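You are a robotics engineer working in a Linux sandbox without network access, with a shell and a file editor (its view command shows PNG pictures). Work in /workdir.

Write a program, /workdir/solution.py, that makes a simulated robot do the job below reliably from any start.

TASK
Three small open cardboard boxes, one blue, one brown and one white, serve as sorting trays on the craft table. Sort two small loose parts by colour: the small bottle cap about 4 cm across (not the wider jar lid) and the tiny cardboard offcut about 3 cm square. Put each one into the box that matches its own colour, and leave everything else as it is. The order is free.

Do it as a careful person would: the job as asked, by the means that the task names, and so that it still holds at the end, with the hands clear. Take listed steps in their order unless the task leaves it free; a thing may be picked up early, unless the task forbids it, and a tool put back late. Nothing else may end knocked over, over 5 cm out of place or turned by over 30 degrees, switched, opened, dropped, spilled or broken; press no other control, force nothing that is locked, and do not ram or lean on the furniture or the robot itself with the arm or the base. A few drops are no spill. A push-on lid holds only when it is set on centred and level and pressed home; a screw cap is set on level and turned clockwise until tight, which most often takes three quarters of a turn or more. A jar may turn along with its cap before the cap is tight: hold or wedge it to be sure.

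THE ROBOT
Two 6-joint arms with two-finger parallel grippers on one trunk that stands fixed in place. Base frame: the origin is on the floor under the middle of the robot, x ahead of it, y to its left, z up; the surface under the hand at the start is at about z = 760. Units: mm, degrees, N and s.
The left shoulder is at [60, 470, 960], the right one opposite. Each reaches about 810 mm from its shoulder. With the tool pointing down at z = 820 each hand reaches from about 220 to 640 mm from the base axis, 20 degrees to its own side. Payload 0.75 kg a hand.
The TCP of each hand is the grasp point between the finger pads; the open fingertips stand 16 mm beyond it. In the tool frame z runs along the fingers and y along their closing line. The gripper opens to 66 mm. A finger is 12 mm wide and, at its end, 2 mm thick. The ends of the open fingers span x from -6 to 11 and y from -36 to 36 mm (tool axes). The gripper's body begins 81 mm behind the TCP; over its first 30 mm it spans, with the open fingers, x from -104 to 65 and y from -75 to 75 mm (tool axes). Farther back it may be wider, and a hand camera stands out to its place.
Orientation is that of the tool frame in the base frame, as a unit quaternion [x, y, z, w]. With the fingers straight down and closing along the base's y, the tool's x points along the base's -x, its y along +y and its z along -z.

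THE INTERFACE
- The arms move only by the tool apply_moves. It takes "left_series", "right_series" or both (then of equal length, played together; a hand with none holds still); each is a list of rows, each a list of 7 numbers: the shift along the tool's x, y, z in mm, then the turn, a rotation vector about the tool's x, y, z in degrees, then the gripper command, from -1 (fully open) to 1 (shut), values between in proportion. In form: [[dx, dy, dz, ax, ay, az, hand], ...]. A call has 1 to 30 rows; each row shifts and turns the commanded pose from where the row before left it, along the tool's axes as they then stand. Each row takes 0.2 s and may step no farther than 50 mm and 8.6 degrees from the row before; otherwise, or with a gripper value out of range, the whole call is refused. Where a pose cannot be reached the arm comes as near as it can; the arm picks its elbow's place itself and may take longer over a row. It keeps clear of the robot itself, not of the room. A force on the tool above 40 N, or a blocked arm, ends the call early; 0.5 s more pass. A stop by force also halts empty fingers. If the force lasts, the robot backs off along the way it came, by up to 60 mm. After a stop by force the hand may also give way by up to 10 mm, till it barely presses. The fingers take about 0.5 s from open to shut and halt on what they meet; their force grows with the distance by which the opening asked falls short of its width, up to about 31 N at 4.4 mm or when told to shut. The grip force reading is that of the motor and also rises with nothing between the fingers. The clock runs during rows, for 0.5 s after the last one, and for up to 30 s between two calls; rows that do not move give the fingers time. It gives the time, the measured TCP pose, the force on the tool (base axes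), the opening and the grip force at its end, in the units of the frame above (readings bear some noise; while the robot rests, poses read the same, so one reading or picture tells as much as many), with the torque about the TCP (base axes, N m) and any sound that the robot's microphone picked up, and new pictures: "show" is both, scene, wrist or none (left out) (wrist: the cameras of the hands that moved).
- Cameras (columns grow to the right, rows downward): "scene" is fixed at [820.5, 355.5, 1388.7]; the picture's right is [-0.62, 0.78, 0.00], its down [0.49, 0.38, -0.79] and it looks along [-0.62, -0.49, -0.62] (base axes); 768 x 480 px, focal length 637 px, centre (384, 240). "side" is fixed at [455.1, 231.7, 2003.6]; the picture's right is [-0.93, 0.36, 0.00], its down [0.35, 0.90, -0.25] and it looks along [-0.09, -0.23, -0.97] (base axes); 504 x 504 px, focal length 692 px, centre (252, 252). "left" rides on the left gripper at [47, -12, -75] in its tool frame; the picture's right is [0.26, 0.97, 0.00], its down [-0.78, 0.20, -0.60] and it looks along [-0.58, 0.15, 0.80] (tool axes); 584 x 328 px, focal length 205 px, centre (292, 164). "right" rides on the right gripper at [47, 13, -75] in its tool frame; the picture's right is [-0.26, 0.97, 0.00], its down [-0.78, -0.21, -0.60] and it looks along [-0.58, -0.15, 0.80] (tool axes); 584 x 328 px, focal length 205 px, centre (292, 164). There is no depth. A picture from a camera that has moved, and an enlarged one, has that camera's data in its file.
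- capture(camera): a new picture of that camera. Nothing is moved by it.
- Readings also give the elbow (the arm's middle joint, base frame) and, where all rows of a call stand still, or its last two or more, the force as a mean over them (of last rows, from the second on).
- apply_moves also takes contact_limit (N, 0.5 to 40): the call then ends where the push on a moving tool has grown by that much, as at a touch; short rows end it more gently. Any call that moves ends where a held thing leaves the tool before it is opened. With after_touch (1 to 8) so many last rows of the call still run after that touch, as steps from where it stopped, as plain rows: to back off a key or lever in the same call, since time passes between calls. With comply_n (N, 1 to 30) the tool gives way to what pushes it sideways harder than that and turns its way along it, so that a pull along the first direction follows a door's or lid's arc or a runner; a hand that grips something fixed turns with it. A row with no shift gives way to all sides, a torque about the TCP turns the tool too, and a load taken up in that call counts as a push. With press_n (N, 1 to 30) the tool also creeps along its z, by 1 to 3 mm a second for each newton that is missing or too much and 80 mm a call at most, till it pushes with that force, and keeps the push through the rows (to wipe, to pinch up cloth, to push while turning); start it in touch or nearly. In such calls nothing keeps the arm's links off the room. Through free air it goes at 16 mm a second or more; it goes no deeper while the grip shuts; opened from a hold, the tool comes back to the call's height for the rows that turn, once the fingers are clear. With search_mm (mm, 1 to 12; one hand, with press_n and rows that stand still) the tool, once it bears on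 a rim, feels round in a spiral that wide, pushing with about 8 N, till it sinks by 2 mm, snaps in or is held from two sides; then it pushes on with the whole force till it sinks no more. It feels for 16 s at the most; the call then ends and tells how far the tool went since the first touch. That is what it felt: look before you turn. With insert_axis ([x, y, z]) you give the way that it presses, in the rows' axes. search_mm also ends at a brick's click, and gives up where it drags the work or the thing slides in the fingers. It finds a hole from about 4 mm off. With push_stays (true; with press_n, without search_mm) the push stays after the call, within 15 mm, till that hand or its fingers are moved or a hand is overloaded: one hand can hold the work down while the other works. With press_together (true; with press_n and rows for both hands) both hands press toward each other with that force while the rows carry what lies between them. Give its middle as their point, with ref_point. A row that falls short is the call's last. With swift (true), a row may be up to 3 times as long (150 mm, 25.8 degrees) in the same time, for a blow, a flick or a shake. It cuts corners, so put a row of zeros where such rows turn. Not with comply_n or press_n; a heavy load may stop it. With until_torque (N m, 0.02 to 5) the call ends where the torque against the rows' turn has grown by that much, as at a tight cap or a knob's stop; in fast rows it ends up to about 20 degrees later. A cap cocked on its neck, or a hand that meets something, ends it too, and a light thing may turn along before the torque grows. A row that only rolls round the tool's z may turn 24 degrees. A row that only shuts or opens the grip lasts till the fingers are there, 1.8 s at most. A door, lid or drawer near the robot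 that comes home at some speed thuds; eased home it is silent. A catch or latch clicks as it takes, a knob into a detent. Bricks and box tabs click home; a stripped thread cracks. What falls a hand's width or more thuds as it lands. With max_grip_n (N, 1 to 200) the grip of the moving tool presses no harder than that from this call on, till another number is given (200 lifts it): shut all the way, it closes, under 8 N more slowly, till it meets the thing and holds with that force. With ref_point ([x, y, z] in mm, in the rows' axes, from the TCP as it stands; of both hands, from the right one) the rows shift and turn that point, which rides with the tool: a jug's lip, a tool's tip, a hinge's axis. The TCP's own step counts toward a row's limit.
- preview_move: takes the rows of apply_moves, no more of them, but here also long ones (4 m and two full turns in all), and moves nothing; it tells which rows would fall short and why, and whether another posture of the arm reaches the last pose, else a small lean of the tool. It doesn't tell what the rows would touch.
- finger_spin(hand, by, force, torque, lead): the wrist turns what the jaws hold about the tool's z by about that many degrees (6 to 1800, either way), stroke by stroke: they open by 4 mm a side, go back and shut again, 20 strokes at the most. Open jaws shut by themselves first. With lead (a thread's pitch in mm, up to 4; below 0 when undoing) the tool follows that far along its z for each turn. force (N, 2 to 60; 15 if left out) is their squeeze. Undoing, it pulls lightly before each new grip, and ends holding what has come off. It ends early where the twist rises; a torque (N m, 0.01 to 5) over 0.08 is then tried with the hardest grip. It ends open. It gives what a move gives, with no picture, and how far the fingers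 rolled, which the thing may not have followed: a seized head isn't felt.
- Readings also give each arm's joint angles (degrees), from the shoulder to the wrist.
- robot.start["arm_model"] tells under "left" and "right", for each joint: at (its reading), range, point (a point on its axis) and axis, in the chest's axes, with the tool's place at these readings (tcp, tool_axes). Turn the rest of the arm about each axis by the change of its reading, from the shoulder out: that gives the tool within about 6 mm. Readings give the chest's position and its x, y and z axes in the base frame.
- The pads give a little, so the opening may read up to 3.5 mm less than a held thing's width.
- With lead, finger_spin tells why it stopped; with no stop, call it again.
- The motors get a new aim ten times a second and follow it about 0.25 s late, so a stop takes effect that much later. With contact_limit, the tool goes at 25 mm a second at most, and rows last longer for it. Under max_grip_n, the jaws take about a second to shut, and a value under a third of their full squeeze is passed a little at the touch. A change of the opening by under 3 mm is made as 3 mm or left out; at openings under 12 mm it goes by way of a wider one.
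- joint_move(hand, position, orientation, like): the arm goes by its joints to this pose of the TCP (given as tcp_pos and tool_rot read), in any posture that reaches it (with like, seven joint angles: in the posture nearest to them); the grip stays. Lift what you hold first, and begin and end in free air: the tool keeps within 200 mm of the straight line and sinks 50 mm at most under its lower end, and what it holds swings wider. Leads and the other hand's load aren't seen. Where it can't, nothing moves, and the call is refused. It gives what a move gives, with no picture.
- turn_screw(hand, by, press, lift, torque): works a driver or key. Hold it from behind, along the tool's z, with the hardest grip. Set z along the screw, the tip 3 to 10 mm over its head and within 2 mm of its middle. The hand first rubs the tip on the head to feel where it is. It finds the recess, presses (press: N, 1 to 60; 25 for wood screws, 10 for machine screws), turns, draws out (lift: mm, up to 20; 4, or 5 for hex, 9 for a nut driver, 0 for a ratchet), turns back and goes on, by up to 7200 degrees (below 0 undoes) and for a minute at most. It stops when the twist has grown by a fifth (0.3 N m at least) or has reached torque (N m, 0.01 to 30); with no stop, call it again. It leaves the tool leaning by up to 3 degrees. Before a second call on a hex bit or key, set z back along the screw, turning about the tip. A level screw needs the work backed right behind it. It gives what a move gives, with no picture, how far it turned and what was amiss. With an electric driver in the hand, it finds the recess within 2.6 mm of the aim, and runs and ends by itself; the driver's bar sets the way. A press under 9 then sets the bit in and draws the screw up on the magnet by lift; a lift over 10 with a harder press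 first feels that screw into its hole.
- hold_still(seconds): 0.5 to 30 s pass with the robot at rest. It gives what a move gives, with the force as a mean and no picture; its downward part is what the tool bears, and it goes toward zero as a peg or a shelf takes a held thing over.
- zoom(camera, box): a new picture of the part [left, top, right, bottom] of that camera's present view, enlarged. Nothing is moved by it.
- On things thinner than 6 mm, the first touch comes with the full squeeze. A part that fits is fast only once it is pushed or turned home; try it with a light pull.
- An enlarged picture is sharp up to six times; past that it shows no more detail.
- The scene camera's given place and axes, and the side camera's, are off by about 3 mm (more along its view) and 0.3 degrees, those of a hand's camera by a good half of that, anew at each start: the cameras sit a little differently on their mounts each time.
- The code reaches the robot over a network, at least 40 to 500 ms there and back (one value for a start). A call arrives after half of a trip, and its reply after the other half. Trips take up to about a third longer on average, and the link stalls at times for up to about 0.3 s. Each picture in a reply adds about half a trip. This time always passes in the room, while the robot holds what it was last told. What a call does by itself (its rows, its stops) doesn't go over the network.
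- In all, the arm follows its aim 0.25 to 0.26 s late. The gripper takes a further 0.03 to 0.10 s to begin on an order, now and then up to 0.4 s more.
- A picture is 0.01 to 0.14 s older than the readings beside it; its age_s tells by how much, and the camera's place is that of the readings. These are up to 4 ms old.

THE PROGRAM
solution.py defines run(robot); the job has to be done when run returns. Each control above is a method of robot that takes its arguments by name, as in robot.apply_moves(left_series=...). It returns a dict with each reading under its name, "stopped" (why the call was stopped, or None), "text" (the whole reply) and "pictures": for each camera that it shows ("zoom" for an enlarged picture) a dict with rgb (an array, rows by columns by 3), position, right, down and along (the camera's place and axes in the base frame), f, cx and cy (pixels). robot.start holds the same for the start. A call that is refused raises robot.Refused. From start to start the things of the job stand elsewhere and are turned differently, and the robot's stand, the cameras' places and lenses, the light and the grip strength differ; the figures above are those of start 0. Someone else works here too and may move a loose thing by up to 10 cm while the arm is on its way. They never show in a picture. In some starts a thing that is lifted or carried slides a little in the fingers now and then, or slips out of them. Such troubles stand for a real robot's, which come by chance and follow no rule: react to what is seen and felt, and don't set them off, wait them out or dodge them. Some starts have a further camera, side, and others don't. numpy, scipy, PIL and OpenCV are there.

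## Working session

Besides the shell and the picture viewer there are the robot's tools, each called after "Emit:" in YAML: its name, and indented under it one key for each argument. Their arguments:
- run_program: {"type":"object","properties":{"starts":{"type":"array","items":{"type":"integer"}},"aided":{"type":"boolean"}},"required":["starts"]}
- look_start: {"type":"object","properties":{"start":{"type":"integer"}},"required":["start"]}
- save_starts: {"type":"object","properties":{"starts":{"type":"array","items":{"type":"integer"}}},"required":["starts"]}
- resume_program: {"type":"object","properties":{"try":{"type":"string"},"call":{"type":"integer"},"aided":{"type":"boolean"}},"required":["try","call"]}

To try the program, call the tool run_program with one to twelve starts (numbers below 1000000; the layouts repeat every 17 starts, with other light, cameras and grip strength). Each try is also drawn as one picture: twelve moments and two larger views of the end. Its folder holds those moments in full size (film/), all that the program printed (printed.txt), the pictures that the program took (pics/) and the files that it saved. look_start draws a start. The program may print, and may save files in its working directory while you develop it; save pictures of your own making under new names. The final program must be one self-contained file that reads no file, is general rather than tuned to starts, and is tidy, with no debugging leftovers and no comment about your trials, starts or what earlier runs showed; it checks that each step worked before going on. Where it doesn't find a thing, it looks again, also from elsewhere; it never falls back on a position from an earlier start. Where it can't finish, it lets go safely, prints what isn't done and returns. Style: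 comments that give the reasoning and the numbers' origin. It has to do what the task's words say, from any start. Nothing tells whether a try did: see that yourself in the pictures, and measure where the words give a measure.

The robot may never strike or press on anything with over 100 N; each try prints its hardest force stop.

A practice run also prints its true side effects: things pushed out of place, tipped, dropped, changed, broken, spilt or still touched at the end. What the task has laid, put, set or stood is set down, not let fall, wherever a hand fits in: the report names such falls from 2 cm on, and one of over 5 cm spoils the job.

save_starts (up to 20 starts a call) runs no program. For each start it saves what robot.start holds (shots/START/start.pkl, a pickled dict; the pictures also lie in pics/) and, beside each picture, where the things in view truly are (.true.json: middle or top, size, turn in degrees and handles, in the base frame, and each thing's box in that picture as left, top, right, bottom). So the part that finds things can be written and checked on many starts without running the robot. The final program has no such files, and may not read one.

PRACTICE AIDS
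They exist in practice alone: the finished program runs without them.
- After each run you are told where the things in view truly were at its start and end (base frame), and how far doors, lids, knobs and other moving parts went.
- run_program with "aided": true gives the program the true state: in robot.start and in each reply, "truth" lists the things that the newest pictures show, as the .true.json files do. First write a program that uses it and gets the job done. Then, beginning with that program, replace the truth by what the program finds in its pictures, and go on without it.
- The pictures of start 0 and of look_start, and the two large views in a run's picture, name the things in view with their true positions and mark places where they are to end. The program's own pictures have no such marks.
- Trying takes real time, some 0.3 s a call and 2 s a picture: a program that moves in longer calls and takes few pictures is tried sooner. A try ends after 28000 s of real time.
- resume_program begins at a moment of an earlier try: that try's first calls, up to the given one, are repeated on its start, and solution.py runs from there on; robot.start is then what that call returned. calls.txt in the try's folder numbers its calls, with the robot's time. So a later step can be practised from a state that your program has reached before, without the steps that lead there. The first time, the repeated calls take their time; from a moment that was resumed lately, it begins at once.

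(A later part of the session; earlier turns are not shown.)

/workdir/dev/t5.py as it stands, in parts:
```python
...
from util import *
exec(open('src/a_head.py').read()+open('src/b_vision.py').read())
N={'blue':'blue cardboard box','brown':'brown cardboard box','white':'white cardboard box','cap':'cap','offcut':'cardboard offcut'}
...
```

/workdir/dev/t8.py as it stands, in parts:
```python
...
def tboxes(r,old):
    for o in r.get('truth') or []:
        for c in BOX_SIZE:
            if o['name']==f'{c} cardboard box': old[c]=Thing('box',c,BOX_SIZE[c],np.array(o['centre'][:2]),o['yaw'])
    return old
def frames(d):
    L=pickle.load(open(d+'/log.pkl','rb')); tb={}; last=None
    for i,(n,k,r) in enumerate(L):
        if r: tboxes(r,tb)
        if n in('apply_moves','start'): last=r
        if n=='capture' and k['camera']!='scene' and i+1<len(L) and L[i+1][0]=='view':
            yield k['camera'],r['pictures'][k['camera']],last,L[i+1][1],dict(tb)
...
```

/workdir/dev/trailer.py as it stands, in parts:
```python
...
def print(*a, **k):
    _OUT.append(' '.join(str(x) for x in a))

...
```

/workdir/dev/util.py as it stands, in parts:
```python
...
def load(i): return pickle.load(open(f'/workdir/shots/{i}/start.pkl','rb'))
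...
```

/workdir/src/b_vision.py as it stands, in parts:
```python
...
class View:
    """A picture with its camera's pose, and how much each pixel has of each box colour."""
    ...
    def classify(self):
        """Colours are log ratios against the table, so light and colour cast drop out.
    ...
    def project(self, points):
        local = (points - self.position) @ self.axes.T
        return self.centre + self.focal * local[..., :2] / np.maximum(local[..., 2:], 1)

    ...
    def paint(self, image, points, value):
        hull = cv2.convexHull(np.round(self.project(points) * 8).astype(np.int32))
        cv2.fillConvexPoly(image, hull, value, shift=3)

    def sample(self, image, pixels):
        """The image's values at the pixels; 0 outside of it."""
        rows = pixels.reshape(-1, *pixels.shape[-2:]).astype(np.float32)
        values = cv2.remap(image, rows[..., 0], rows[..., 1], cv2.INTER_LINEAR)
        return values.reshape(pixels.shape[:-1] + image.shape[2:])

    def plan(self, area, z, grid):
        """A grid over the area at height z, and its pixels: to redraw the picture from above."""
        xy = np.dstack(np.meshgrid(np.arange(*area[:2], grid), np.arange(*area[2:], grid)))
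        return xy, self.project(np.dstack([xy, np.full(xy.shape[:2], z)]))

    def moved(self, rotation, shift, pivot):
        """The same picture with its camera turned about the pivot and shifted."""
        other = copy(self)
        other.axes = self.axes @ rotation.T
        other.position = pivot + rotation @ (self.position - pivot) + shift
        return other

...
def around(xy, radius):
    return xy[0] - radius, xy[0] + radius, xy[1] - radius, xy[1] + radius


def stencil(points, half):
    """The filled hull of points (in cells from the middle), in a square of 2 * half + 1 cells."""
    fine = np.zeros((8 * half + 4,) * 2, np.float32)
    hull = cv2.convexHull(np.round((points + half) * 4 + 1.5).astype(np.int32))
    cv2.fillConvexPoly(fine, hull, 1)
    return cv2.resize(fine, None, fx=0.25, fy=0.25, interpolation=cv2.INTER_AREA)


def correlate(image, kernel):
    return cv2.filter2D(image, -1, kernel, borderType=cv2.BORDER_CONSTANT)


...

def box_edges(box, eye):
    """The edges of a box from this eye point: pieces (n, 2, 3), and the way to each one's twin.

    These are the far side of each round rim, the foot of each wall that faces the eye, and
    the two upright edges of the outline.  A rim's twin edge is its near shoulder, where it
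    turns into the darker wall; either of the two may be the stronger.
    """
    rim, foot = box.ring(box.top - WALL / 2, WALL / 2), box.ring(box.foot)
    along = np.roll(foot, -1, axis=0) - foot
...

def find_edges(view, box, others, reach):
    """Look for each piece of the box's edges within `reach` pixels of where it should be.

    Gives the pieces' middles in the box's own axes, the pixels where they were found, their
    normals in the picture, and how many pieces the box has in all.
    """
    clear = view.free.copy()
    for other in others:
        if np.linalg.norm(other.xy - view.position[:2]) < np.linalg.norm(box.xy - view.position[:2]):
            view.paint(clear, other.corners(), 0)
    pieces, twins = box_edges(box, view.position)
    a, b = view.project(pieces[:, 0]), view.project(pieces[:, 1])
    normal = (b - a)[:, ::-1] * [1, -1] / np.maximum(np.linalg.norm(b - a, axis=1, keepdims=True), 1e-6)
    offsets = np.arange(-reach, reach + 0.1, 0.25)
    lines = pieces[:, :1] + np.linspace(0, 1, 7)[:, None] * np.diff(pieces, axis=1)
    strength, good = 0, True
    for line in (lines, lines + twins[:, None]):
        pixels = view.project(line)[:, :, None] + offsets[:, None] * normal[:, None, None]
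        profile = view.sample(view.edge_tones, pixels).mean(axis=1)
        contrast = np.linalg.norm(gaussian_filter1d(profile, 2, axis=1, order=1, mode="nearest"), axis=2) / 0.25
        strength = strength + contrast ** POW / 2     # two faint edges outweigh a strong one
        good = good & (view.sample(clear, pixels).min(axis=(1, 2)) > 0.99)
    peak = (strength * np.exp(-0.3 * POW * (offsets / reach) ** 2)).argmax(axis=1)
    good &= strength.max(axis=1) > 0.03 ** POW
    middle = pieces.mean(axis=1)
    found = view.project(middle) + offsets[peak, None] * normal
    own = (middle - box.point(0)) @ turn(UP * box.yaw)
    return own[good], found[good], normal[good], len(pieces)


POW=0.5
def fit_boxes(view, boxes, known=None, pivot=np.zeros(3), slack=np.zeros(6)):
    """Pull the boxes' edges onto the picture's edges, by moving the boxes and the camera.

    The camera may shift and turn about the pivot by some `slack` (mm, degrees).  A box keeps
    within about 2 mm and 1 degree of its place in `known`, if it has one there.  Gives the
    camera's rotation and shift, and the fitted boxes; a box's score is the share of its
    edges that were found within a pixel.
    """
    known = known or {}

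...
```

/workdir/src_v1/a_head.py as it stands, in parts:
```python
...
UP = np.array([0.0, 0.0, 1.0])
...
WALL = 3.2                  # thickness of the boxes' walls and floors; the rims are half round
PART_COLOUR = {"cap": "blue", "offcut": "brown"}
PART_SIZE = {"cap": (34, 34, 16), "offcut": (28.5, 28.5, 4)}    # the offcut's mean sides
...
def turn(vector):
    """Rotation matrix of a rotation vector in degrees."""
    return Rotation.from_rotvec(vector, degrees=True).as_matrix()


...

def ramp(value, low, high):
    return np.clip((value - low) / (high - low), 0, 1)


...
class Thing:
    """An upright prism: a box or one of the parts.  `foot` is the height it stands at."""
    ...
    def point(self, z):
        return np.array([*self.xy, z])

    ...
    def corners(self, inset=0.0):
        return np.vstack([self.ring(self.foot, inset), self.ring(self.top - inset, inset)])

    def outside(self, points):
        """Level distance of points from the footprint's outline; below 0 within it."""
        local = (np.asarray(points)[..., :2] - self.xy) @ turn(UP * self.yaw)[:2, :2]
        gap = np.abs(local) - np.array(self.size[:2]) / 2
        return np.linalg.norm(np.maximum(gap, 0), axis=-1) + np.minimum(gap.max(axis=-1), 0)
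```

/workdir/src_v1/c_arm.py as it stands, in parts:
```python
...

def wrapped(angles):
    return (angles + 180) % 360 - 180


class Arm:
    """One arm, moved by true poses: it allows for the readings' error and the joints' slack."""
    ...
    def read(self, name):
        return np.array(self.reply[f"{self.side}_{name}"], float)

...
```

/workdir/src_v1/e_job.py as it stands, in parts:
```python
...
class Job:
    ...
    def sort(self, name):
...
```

```bash
cd /workdir && python3 dev/t9.py "[('pair',.5,1,3)]" v | tr -d '[]' | awk '{printf "%s\n",$0}' | head -120
```

```text
pair 0.5 1 3 z mean/sd -1.3 2.4 score 0.72 spread 1.07 0.96 0.5  1.64 2.5  1.36
007_start2r
 -0.1   2.   -2.3   1.6  -7.6  -4.3   1. 
  -0.7   1.5  -1.9   0.6 -10.1  -2.9   0.9
  -0.6   1.5  -2.    1.2 -10.   -2.7   0.9
   0.8   2.   -1.9   3.1  -9.4  -4.4   0.6
   0.4   1.9  -1.9   2.8  -8.8  -4.    0.6
  -0.7   1.8  -2.1   2.5  -7.5  -4.5   0.8
  -0.2   1.8  -1.9   1.4  -8.   -4.7   0.9
007_start2l
  0.8  -3.3   0.7  -4.9  -9.7   3.    0.9
  -1.4  -2.9   0.5  -5.  -10.   -2.4   0.9
  -0.4  -2.8   0.9  -5.2 -15.1  -2.9   0.5
  -0.7  -2.3   0.7   1.1  -8.3  -0.1   0.5
  -2.8  -5.8  -2.1  -1.7  -9.4   1.6   0.5
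  -1.2  -2.7   0.7  -2.4  -6.    0.9   0.8
007_start9r
 0.1 -1.9  1.8 -1.1 -1.3 -0.   1. 
  0.7 -0.5  1.8  1.4 -1.6 -0.1  0.6
  0.2 -0.8  2.1  2.7 -1.4 -1.6  0.5
 -0.1 -1.6  1.5  2.   1.3 -1.8  0.6
 -0.2 -1.9  1.9  1.7  1.9 -1.6  0.6
  0.  -1.8  2.5 -0.2 -1.2 -1.3  1. 
007_start9l
 0.9 -0.2  1.7  0.4 -2.9  0.5  0.8
 -0.6 -0.2  2.2 -0.2 -0.6 -1.   0.7
  0.  -0.4  2.1 -0.1 -2.1 -0.8  0.7
 -0.8 -0.   2.  -0.  -0.4 -0.5  0.9
008_start0r
 1.7 -0.  -2.7 -6.1 -2.9  5.7  0.9
008_start0l
-0.6  1.5 -1.4 -1.3  2.9  2.2  0.9
  0.2  1.7 -0.5  0.8  1.8  0.2  0.6
 -4.   3.   0.9  4.4 -0.8 -2.1  0.4
  4.2  5.9 -0.3  1.2 -7.8  4.4  0.4
 -0.8  1.5 -0.8 -2.5  1.5  1.8  0.8
008_start1r
-0.5  0.7  2.5  0.3  1.8 -1.9  1. 
  0.3  0.6  2.1 -1.4 -1.2 -1.9  1. 
  0.4  0.2  2.3 -1.4 -3.1 -4.   0.9
 -0.8  0.8  2.7  0.5  0.7 -2.   0.6
 -0.2  0.9  2.5  0.8 -1.  -2.1  0.7
 -0.2  0.9  2.6  0.6  0.  -2.   0.9
008_start1l
-1.6 -0.   3.3 -2.9 -4.2  1.   0.9
 -0.8  1.   3.2 -3.6 -4.9 -3.2  0.5
08_start14r
 0.5 -0.5 -1.1 -0.8  1.7  1.6  1. 
 -0.5 -0.5 -1.6  1.8  2.9 -0.9  0.4
  0.2 -0.5 -1.2  0.7  2.2  0.3  1. 
 -0.6 -0.6 -1.9  2.7  2.5 -2.   0.5
  0.6 -0.3 -1.2  2.5  1.5  1.2  0.6
  0.4 -0.3 -1.1 -0.7  2.1  1.7  0.8
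08_start14l
  1.8  -3.1   1.8   3.1  -6.7  -3.8   0.9
   1.1  -2.9   0.9   3.1  -6.3  -6.3   0.9
   1.2  -2.6   1.7   0.9 -15.4  -5.3   0.5
   1.3  -3.5   1.4   3.1  -1.1  -1.1   0.4
   1.9  -1.8   1.3   2.2  -1.3  -6.7   0.7
  -0.4  -1.3   1.9   5.3  -1.4  -3.6   1. 
008_start3r
 1.9  4.3 -6.7 11.1 -4.2 -1.6  0.9
  0.9  1.7 -7.7  3.2 -2.5 -3.5  1. 
  0.8  1.6 -7.8  3.7 -2.1 -4.3  1. 
 -1.   5.5 -7.6  9.2  3.  -2.1  0.6
 -3.3 -1.3 -8.2  2.7  3.9 -4.1  0.5
  1.   2.5 -7.3  5.9 -2.3 -3.7  0.7
008_start3l
 3.6 -1.3 -2.4 -0.   3.6  3.8  0.8
  1.1 -1.2 -3.9 18.2 18.7 -1.2  0.4
008_start4r
-0.6 -2.7 -0.5  0.   3.7 -0.7  0.7
  1.  -3.   0.2 -0.6  1.4 -3.4  0.5
 -0.7 -3.5 -1.  -1.7  2.5 -0.9  0.5
008_start4l
-0.1  2.5  0.4  1.5  3.  -1.5  0.9
008_start8r
 3.4  2.  -0.4  0.4 -1.6  2.   1. 
  2.3  2.3 -1.9 -1.2  2.   0.9  0.6
  2.6  2.5 -1.8 -0.1  0.5  0.8  0.6
  3.8  2.4 -0.1  0.6 -2.4  0.1  0.6
  2.6  2.5 -0.9  1.3 -1.4 -0.5  0.6
  3.3  2.3 -0.9  1.1 -2.5  0.8  0.9
008_start8l
-0.3  1.3 -1.   2.   4.7 -0.6  0.9
 -2.3  1.7 -0.6  0.9  9.7 -3.9  0.7
 -2.2  1.9 -0.8  4.6 10.5 -3.4  0.5
 -0.6 -0.9 -0.9  1.   5.1  0.8  0.5
 -0.6  1.  -0.5  4.1  4.5 -0.4  0.5
 -0.5  0.9 -0.4  4.1  5.  -0.4  0.6
 -0.3  1.5 -0.7  2.6  6.7 -1.1  0.9
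```

```bash
cd /workdir && cat > /tmp/m.py <<'E'
import sys; sys.path.insert(0,'/workdir/dev')
from t8 import *
rows=[]
for d,ns in (('008_start3',(49,43)),('008_start4',(62,)),('008_start0',(59,)),('008_start8',(89,)),('008_start1',(53,))):
    for side,pic,last,v,tb in frames('/workdir/runs/'+d):
        if v['n'] not in ns: continue
        view=View(pic); view.free=v['free'].astype(np.float32); view.classify()
        sl=np.s_[0:170,190:400]
        g=lambda x:np.dstack([np.clip(x,0,1)[sl]*255]*3).astype(np.uint8)
        row=[pic['rgb'][sl][...,::-1],g(view.colour['brown']),g(view.edge_tones[...,1]*1.5+.2),g(view.edge_tones[...,2]*1.5+.5),g(view.light/3+.9)]
        rows.append(np.hstack(row))
cv2.imwrite('/tmp/a.png',cv2.resize(np.vstack(rows),None,fx=1.5,fy=1.5))
E
python3 /tmp/m.py
```

```text
(no output)
```

View /tmp/a.png

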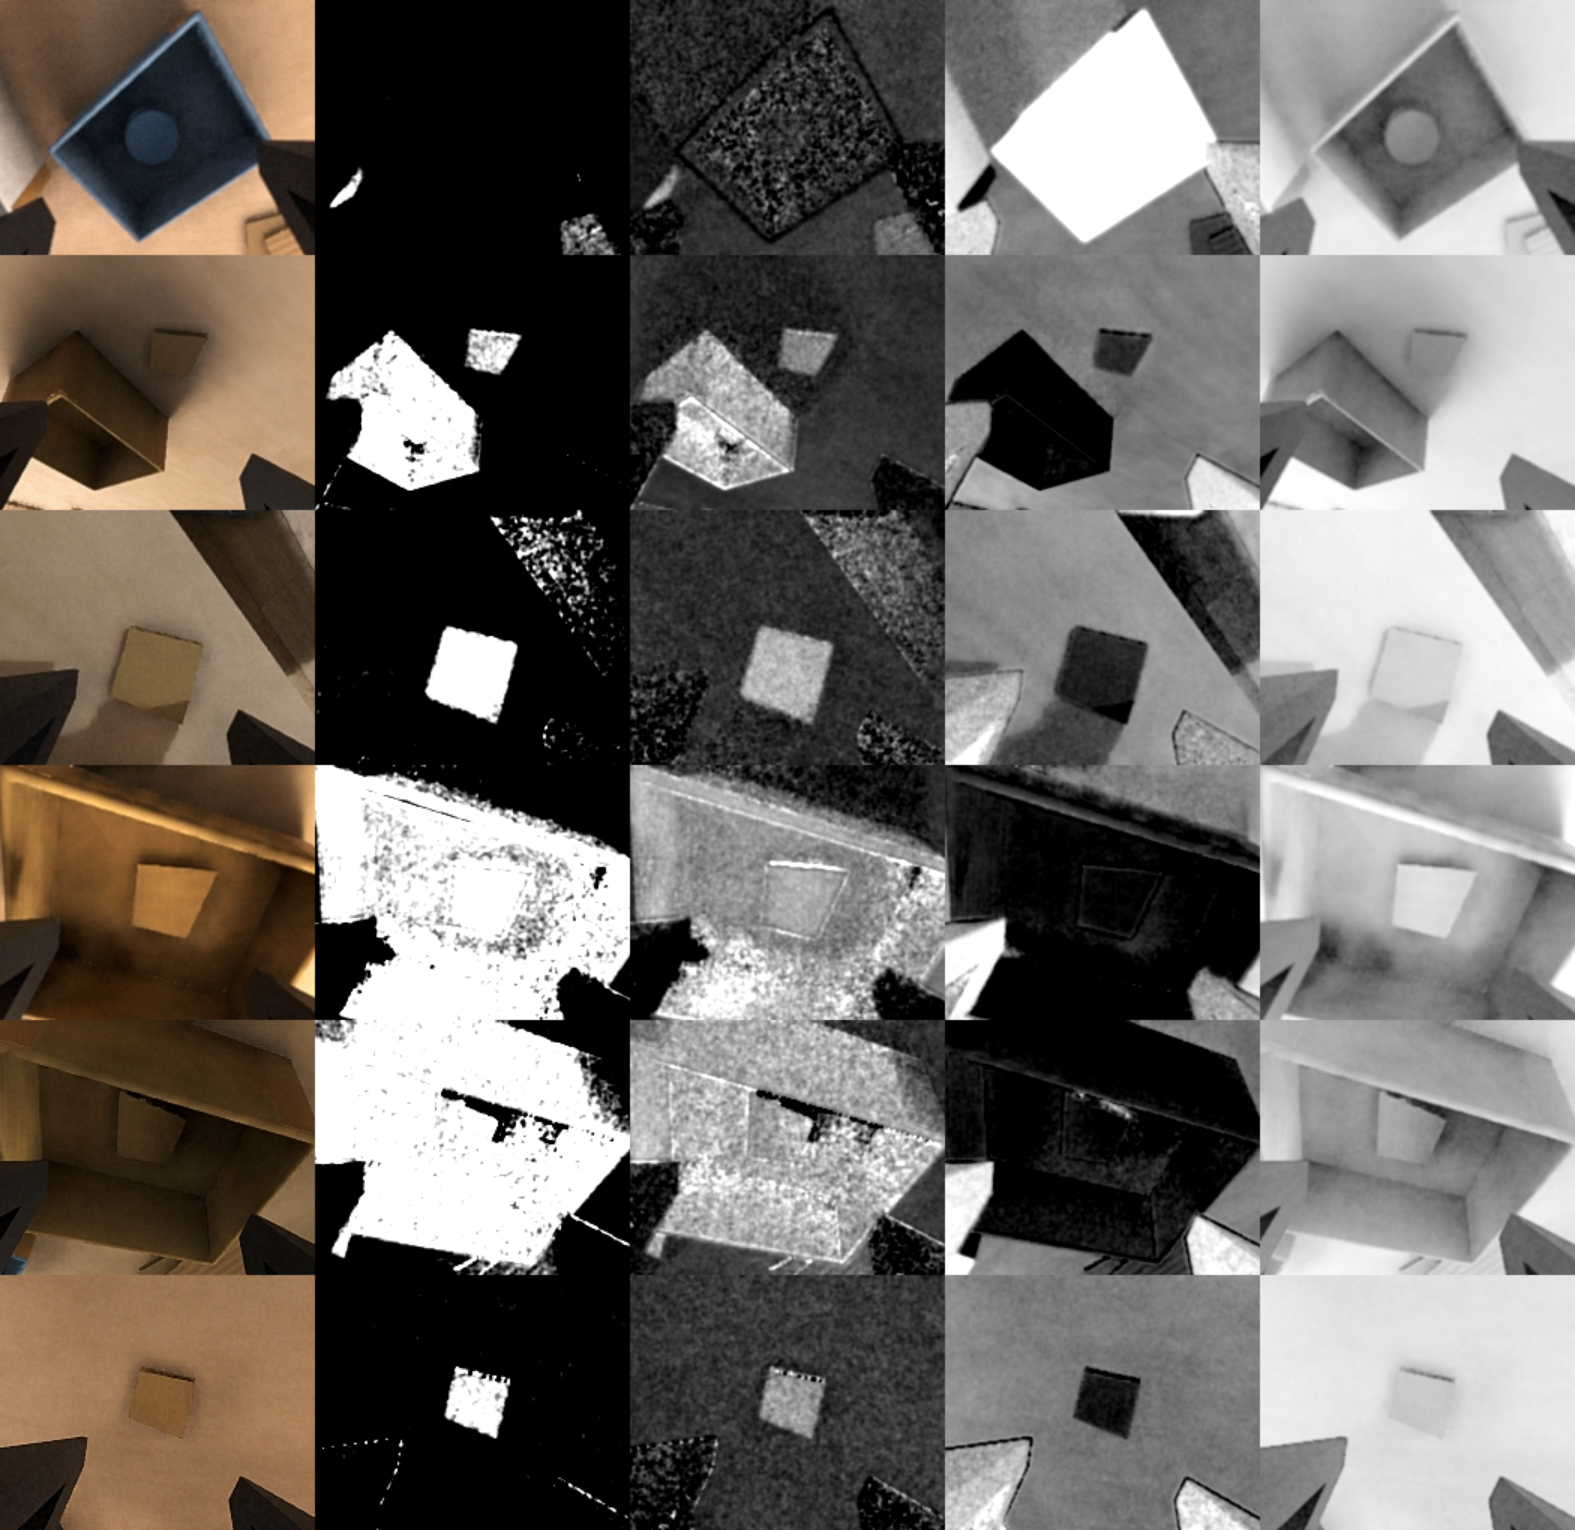

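```bash
cd /workdir && python3 - <<'E'
import pickle,numpy as np
for s in (14,4):
    L=pickle.load(open(f'/workdir/runs/008_start{s}/log.pkl','rb')); i=0
    for n,k,r in L:
        if not r: continue
        if n=='apply_moves': last=r
        if n=='capture' and k['camera']=='right':
            print(s,i,last['time'],last['right_tcp_pos'],[o['centre'] for o in r['truth'] if o['name']=='blue cardboard box'])
        i+=1
E
```

```text
14 5 16.7 [472.1, -71.9, 957.3] [[520.0, -37.0, 785.0]]
14 7 20.0 [422.6, -102.2, 879.9] [[520.0, -37.0, 785.0]]
14 10 24.6 [421.8, -101.7, 836.2] [[530.0, -89.0, 785.0]]
14 12 27.3 [422.0, -101.5, 798.3] [[530.0, -89.0, 785.0]]
14 15 31.4 [424.2, -103.2, 778.1] [[530.0, -89.0, 785.0]]
14 19 45.4 [506.8, -54.2, 877.9] [[530.0, -89.0, 785.0]]
14 31 66.1 [539.6, -38.1, 783.7] [[539.0, -103.0, 785.0]]
14 37 77.1 [522.2, -47.4, 838.7] [[539.0, -103.0, 785.0]]
14 41 84.8 [486.0, -58.6, 898.5] [[539.0, -103.0, 785.0]]
4 6 17.0 [461.1, -109.2, 954.6] [[478.0, -104.0, 785.0]]
4 8 20.4 [378.1, -152.9, 873.1] [[478.0, -104.0, 785.0]]
4 11 25.0 [373.4, -151.5, 835.4] [[390.0, -55.0, 785.0]]
4 16 32.8 [375.1, -154.4, 795.0] [[401.0, -45.0, 785.0]]
4 23 42.6 [379.1, -153.1, 777.2] [[406.0, -41.0, 785.0]]
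4 27 53.2 [481.0, -105.1, 873.0] [[406.0, -41.0, 785.0]]
4 43 78.0 [481.0, -104.2, 777.8] [[405.0, -38.0, 785.0]]
4 48 87.0 [482.2, -104.3, 839.9] [[403.0, -36.0, 785.0]]
4 51 91.9 [464.7, -107.2, 898.0] [[403.0, -36.0, 785.0]]
```

```bash
cd /workdir && python3 - <<'E'
s=open('src/b_vision.py').read()
a=s.index('def find_edges')
new='''def find_edges(view, box, others, reach):
    """Look for each piece of the box's edges within `reach` pixels of where it should be.

    Gives the pieces' middles in the box's own axes, the pixels where they were found, their
    normals in the picture, and how many pieces were to be expected: those in sight, but at
    least half of all.
    """
    clear = view.free.copy()
    for other in others:
        if np.linalg.norm(other.xy - view.position[:2]) < np.linalg.norm(box.xy - view.position[:2]):
            view.paint(clear, other.corners(), 0)
    pieces, twins = box_edges(box, view.position)
    a, b = view.project(pieces[:, 0]), view.project(pieces[:, 1])
    normal = (b - a)[:, ::-1] * [1, -1] / np.maximum(np.linalg.norm(b - a, axis=1, keepdims=True), 1e-6)
    offsets = np.arange(-reach, reach + 0.1, 0.25)
    lines = pieces[:, :1] + np.linspace(0, 1, 7)[:, None] * np.diff(pieces, axis=1)
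    strength, in_sight = 0, True
    for line in (lines, lines + twins[:, None]):
        pixels = view.project(line)[:, :, None] + offsets[:, None] * normal[:, None, None]
        profile = view.sample(view.edge_tones, pixels).mean(axis=1)
        slope = gaussian_filter1d(profile, 2, axis=1, order=1, mode="nearest") / 0.25
        strength += np.linalg.norm(slope, axis=2) ** 0.5 / 2    # two faint edges beat one strong
        in_sight &= view.sample(clear, pixels).min(axis=(1, 2)) > 0.99
    peak = (strength * np.exp(-0.15 * (offsets / reach) ** 2)).argmax(axis=1)
    good = in_sight & (strength.max(axis=1) ** 2 > 0.03)        # above the pictures' grain
    middle = pieces.mean(axis=1)
    found = view.project(middle) + offsets[peak, None] * normal
    own = (middle - box.point(0)) @ turn(UP * box.yaw)
    return own[good], found[good], normal[good], max(in_sight.sum(), len(pieces) / 2)


def fit_boxes(view, boxes, known=None, pivot=np.zeros(3), doubt=None):
    """Pull the boxes' edges onto the picture's edges, by moving the boxes and the camera.

    `doubt` is the covariance of the camera's turn about the pivot and of its shift; without
    it the camera is fixed.  A box keeps within about 2 mm and 1 degree of its place in
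    `known`, if it has one there.  Gives the fitted boxes, each scored by the share of its
    edges found within a pixel, and the camera's turn, shift and remaining doubt.
    """
    known = known or {}
    slack = np.zeros((6, 6)) if doubt is None else np.linalg.cholesky(doubt)

    def unpack(x):
        spin, shift = np.split(slack @ x[:6], 2)
        placed = [replace(box, xy=box.xy + d[:2], yaw=box.yaw + d[2])
                  for box, d in zip(boxes, x[6:].reshape(-1, 3))]
        return view.moved(turn(spin), shift, pivot), placed

    def misfits(camera, placed):
        return [np.sum((camera.project(box.point(0) + own @ turn(UP * box.yaw).T) - found) * normal, axis=1)
                for box, (own, found, normal, _) in zip(placed, edges)]

    def cost(x):
        """Edges scatter by 0.6 pixels; the pieces of one edge err alike, so each counts half."""
        camera, placed = unpack(x)
        pixels = np.concatenate(misfits(camera, placed)) / 0.6
        strays = [[*(box.xy - known[box.colour].xy) / 2, wrapped(2 * (box.yaw - known[box.colour].yaw)) / 2]
                  for box in placed if box.colour in known]
        return np.concatenate([WEIGHT * pixels / (1 + pixels ** 2) ** 0.4, x[:6], x[6:] / 30, np.ravel(strays)])

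    x = np.zeros(6 + 3 * len(boxes))
    for reach in (6, 4, 3, 3):
        camera, placed = unpack(x)
        edges = [find_edges(camera, box, placed, reach) for box in placed]
        fit = least_squares(cost, x, max_nfev=20)
        x = fit.x
    camera, placed = unpack(x)
    placed = [replace(box, score=np.sum(np.abs(misfit) < 1) / edge[3])
              for box, misfit, edge in zip(placed, misfits(camera, placed), edges)]
    spin, shift = np.split(slack @ x[:6], 2)
    return placed, turn(spin), shift, slack @ np.linalg.inv(fit.jac.T @ fit.jac)[:6, :6] @ slack.T


WEIGHT = 0.5
'''
s=s[:a]+new
a=s.index('def box_edges')
floor='''def search_floor(view, part, box):
    """The best match for the part on the box's floor, by a sharp change all round its outline.

    In a box of its own colour it shows only as lighter than the floor; in another one the cap
    is bluer and the offcut less blue.  Shadows and the floor's corners give two sides at most.
    """
    part = replace(part, foot=box.foot + WALL, score=0.0)
    tone = view.light if part.colour == box.colour else view.edge_tones[..., 2] * (1 if part.colour == "blue" else -1)
    opening = np.zeros_like(view.free)
    view.paint(opening, box.ring(box.top, WALL), 1)
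    xy, pixels = view.plan(around(box.xy, max(box.size) * 0.65), part.top, 1.0)
    seen = cv2.erode(view.sample(opening * view.free, pixels), np.ones((5, 5))) > 0.99
    dy, dx = np.gradient(cv2.GaussianBlur(view.sample(tone, pixels), (0, 0), 1.0)) * seen
    leeway = cv2.getStructuringElement(cv2.MORPH_ELLIPSE, (3, 3) if part.name == "cap" else (5, 5))
    fits = box.outside(xy) < -part.size[0] / 2
    best = part
    for yaw in [0] if part.name == "cap" else range(0, 90, 5):
        ring, score = replace(part, xy=np.zeros(2), yaw=yaw).ring(0)[:, :2], 0
        for a, b in zip(ring, np.roll(ring, -1, axis=0)):
            inward = -(a + b) / np.linalg.norm(a + b)
            rise = cv2.dilate(ramp(inward[0] * dx + inward[1] * dy, LO, HI), leeway)
            side = stencil(np.array([a + 0.1 * (b - a), b + 0.1 * (a - b), (a + b) / 2 + inward]), 24)
            score += correlate(rise, side / side.sum()) * fits / len(ring)
        peak = np.unravel_index(score.argmax(), score.shape)
        if score[peak] > best.score:
            best = replace(part, xy=xy[peak], yaw=float(yaw), score=float(score[peak]))
    return best


LO,HI=0.015,0.045
'''
s=s[:a]+floor+s[a:]
open('src/b_vision.py','w').write(s)
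s=open('src/c_arm.py').read()
w='''def wrapped(angles):
    return (angles + 180) % 360 - 180


'''
s=s.replace(w,''); open('src/c_arm.py','w').write(s)
s=open('src/a_head.py').read()
s=s.replace('def ramp(',w+'def ramp('); open('src/a_head.py','w').write(s)
E
cat > dev/t10.py <<'E'
# search_floor on all logged hand pictures: full and empty boxes
import sys,pickle,glob,os,numpy as np
sys.path.insert(0,'/workdir/dev')
import t8
from t8 import *
C='/tmp/t10.pkl'
items=pickle.load(open(C,'rb')) if os.path.exists(C) else {}
for d in sorted(glob.glob('/workdir/runs/0[0-9][0-9]*')):
    if d in items or d[-13:-9] in () or not os.path.exists(d+'/log.pkl') or os.path.basename(d)[:3] in('003','004'): continue
    L=pickle.load(open(d+'/log.pkl','rb')); out=[]; tp={}; tb={}
    for i,(n,k,r) in enumerate(L):
        if r:
            tboxes(r,tb)
            for o in r.get('truth') or []:
                if o['name']=='lid' and o['size'][0]<50: tp['cap']=o['centre']
                if o['name']=='cardboard offcut': tp['offcut']=o['centre']
        if n=='capture' and k['camera']!='scene' and i+1<len(L) and L[i+1][0]=='view':
            v=L[i+1][1]
            if v['load'] is None and v['pose']['tip'][2]>815 and tb: out.append((r['pictures'][k['camera']],v,dict(tp),{k:vars(b) for k,b in tb.items()}))
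    items[d]=out
pickle.dump(items,open(C,'wb'))
if len(sys.argv)>1: t8.LO,t8.HI=eval(sys.argv[1])
res={}
for d,out in items.items():
    for pic,v,tp,tb in out:
        view=View(pic); view.free=v['free'].astype(np.float32); view.position=v['position']; view.axes=v['axes']; view.classify()
        for c,b in v['boxes'].items():
            b=Thing(**b); T=Thing(**tb[c]) if c in tb else None
            if T is None or np.linalg.norm(T.xy-b.xy)>18 or np.linalg.norm(b.xy-view.position[:2])>190: continue
            for name in PART_SIZE:
                f=search_floor(view,Thing(name,PART_COLOUR[name],PART_SIZE[name]),b)
                inside=name in tp and T.outside(np.array(tp[name]))<0
                if f.xy is None and not inside: continue
                err=np.linalg.norm(f.xy-b.xy-(tp[name][:2]-T.xy)) if inside and f.xy is not None else 0
                res.setdefault((name,c,bool(inside)),[]).append((round(f.score,2),d[-11:],v['n'],round(float(err),1)))
for k,v in sorted(res.items()):
    v.sort(reverse=not k[2]); print(k,len(v),v[:22 if k[2] else 4])
E
time python3 dev/t10.py
```

```text
('cap', 'blue', False) 22 [(0.54, '/007_start9', 9, 0.0), (0.53, '/008_start4', 6, 0.0), (0.52, '/007_start9', 7, 0.0), (0.49, '/008_start8', 7, 0.0)]
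('cap', 'blue', True) 13 [(0.0, '/007_start2', 78, 0.0), (0.0, '/007_start9', 84, 0.0), (0.6, '/008_start8', 92, 3.2), (0.99, '/007_start2', 39, 1.4), (1.0, '/007_start2', 42, 0.0), (1.0, '/007_start9', 43, 1.4), (1.0, '/007_start9', 46, 3.0), (1.0, '/008_start1', 38, 2.0), (1.0, '/008_start1', 41, 1.4), (1.0, '/008_start3', 40, 1.4), (1.0, '/008_start3', 43, 1.0), (1.0, '/008_start8', 40, 0.0), (1.0, '/008_start8', 43, 1.0)]
('cap', 'brown', False) 34 [(0.43, '/008_start0', 33, 0.0), (0.39, '/008_start4', 55, 0.0), (0.39, '/008_start0', 28, 0.0), (0.38, '/008_start0', 62, 0.0)]
('cap', 'white', False) 11 [(0.15, '/008_start3', 40, 0.0), (0.1, '/008_start8', 43, 0.0), (0.1, '/007_start2', 39, 0.0), (0.09, '/008_start8', 5, 0.0)]
('offcut', 'blue', False) 32 [(0.55, '/007_start9', 46, 0.0), (0.54, '/007_start9', 43, 0.0), (0.49, '/008_start3', 40, 0.0), (0.45, '/008_start1', 38, 0.0)]
('offcut', 'brown', False) 24 [(0.72, '/008_start0', 28, 0.0), (0.66, '/008_start4', 55, 0.0), (0.62, '008_start14', 50, 0.0), (0.62, '/008_start0', 26, 0.0)]
('offcut', 'brown', True) 10 [(1.0, '/007_start2', 78, 1.0), (1.0, '/007_start2', 81, 1.0), (1.0, '/007_start9', 84, 3.0), (1.0, '/007_start9', 87, 1.4), (1.0, '/008_start0', 59, 5.8), (1.0, '/008_start0', 62, 1.0), (1.0, '/008_start8', 89, 2.2), (1.0, '/008_start8', 92, 3.6), (1.0, '008_start14', 87, 1.4), (1.0, '008_start14', 90, 1.0)]
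('offcut', 'white', False) 11 [(0.25, '/008_start1', 41, 0.0), (0.2, '/008_start3', 40, 0.0), (0.19, '/007_start2', 42, 0.0), (0.18, '/008_start3', 43, 0.0)]
real	0m17.385s
user	0m16.857s
sys	0m0.524s
```

```bash
cd /workdir && python3 dev/t10.py "0.025,0.06" | cut -c1-330; python3 dev/t10.py "0.03,0.08" | cut -c1-330
```

```text
('cap', 'blue', False) 22 [(0.47, '/008_start4', 6, 0.0), (0.41, '/008_start8', 10, 0.0), (0.41, '/007_start9', 9, 0.0), (0.41, '/007_start9', 7, 0.0)]
('cap', 'blue', True) 13 [(0.0, '/007_start2', 78, 0.0), (0.0, '/007_start9', 84, 0.0), (0.59, '/008_start8', 92, 3.2), (0.95, '/007_start2', 39, 1.4), (0.98, '/007_start2', 42, 1.0), (1.0, '/007_start9', 43, 1.4), (1.0, '/007_start9', 46, 1.4), (1.0, '/008_start1', 38, 2.2), (1.0, '/008_start1', 41, 2.2), (1.0, '/008_start3', 4
('cap', 'brown', False) 34 [(0.34, '/008_start0', 33, 0.0), (0.32, '/008_start0', 28, 0.0), (0.29, '/008_start4', 55, 0.0), (0.27, '/008_start8', 48, 0.0)]
('cap', 'white', False) 11 [(0.07, '/008_start3', 40, 0.0), (0.03, '/008_start8', 43, 0.0), (0.03, '/007_start2', 39, 0.0), (0.02, '/008_start8', 5, 0.0)]
('offcut', 'blue', False) 31 [(0.44, '/007_start9', 43, 0.0), (0.39, '/007_start9', 46, 0.0), (0.31, '/008_start1', 38, 0.0), (0.29, '/008_start3', 40, 0.0)]
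('offcut', 'brown', False) 24 [(0.62, '/008_start0', 28, 0.0), (0.54, '/008_start4', 55, 0.0), (0.51, '008_start14', 50, 0.0), (0.49, '008_start14', 47, 0.0)]
('offcut', 'brown', True) 10 [(1.0, '/007_start2', 78, 1.0), (1.0, '/007_start2', 81, 1.0), (1.0, '/007_start9', 84, 3.0), (1.0, '/007_start9', 87, 0.0), (1.0, '/008_start0', 59, 5.8), (1.0, '/008_start0', 62, 1.4), (1.0, '/008_start8', 89, 2.0), (1.0, '/008_start8', 92, 2.8), (1.0, '008_start14', 87, 2.2), (1.0, '008_start14', 
('offcut', 'white', False) 11 [(0.1, '/008_start3', 40, 0.0), (0.08, '/008_start1', 41, 0.0), (0.04, '/008_start8', 43, 0.0), (0.04, '/008_start8', 5, 0.0)]
('cap', 'blue', False) 22 [(0.39, '/008_start4', 6, 0.0), (0.31, '/008_start8', 10, 0.0), (0.29, '/007_start9', 7, 0.0), (0.28, '/008_start3', 7, 0.0)]
('cap', 'blue', True) 13 [(0.0, '/007_start2', 78, 0.0), (0.0, '/007_start9', 84, 0.0), (0.58, '/008_start8', 92, 2.2), (0.88, '/007_start2', 39, 1.4), (0.89, '/007_start2', 42, 0.0), (0.97, '/008_start1', 38, 2.2), (0.97, '/008_start8', 43, 0.0), (0.99, '/008_start3', 40, 1.0), (0.99, '/008_start8', 40, 1.0), (1.0, '/007_start9
('cap', 'brown', False) 34 [(0.25, '/008_start0', 33, 0.0), (0.23, '/008_start0', 28, 0.0), (0.21, '/008_start8', 48, 0.0), (0.19, '/008_start0', 59, 0.0)]
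('cap', 'white', False) 8 [(0.03, '/008_start3', 40, 0.0), (0.01, '/008_start8', 43, 0.0), (0.01, '/008_start8', 5, 0.0), (0.01, '/007_start2', 39, 0.0)]
('offcut', 'blue', False) 31 [(0.29, '/007_start9', 43, 0.0), (0.26, '/007_start9', 46, 0.0), (0.19, '/008_start8', 40, 0.0), (0.17, '/008_start3', 40, 0.0)]
('offcut', 'brown', False) 24 [(0.47, '/008_start0', 28, 0.0), (0.46, '/008_start4', 55, 0.0), (0.42, '/008_start0', 33, 0.0), (0.41, '008_start14', 50, 0.0)]
('offcut', 'brown', True) 10 [(0.99, '/008_start8', 89, 2.0), (1.0, '/007_start2', 78, 1.0), (1.0, '/007_start2', 81, 1.4), (1.0, '/007_start9', 84, 0.0), (1.0, '/007_start9', 87, 1.0), (1.0, '/008_start0', 59, 5.8), (1.0, '/008_start0', 62, 1.0), (1.0, '/008_start8', 92, 1.4), (1.0, '008_start14', 87, 2.2), (1.0, '008_start14',
('offcut', 'white', False) 8 [(0.04, '/008_start3', 40, 0.0), (0.03, '/008_start1', 41, 0.0), (0.01, '/008_start8', 43, 0.0), (0.01, '/008_start8', 5, 0.0)]
```

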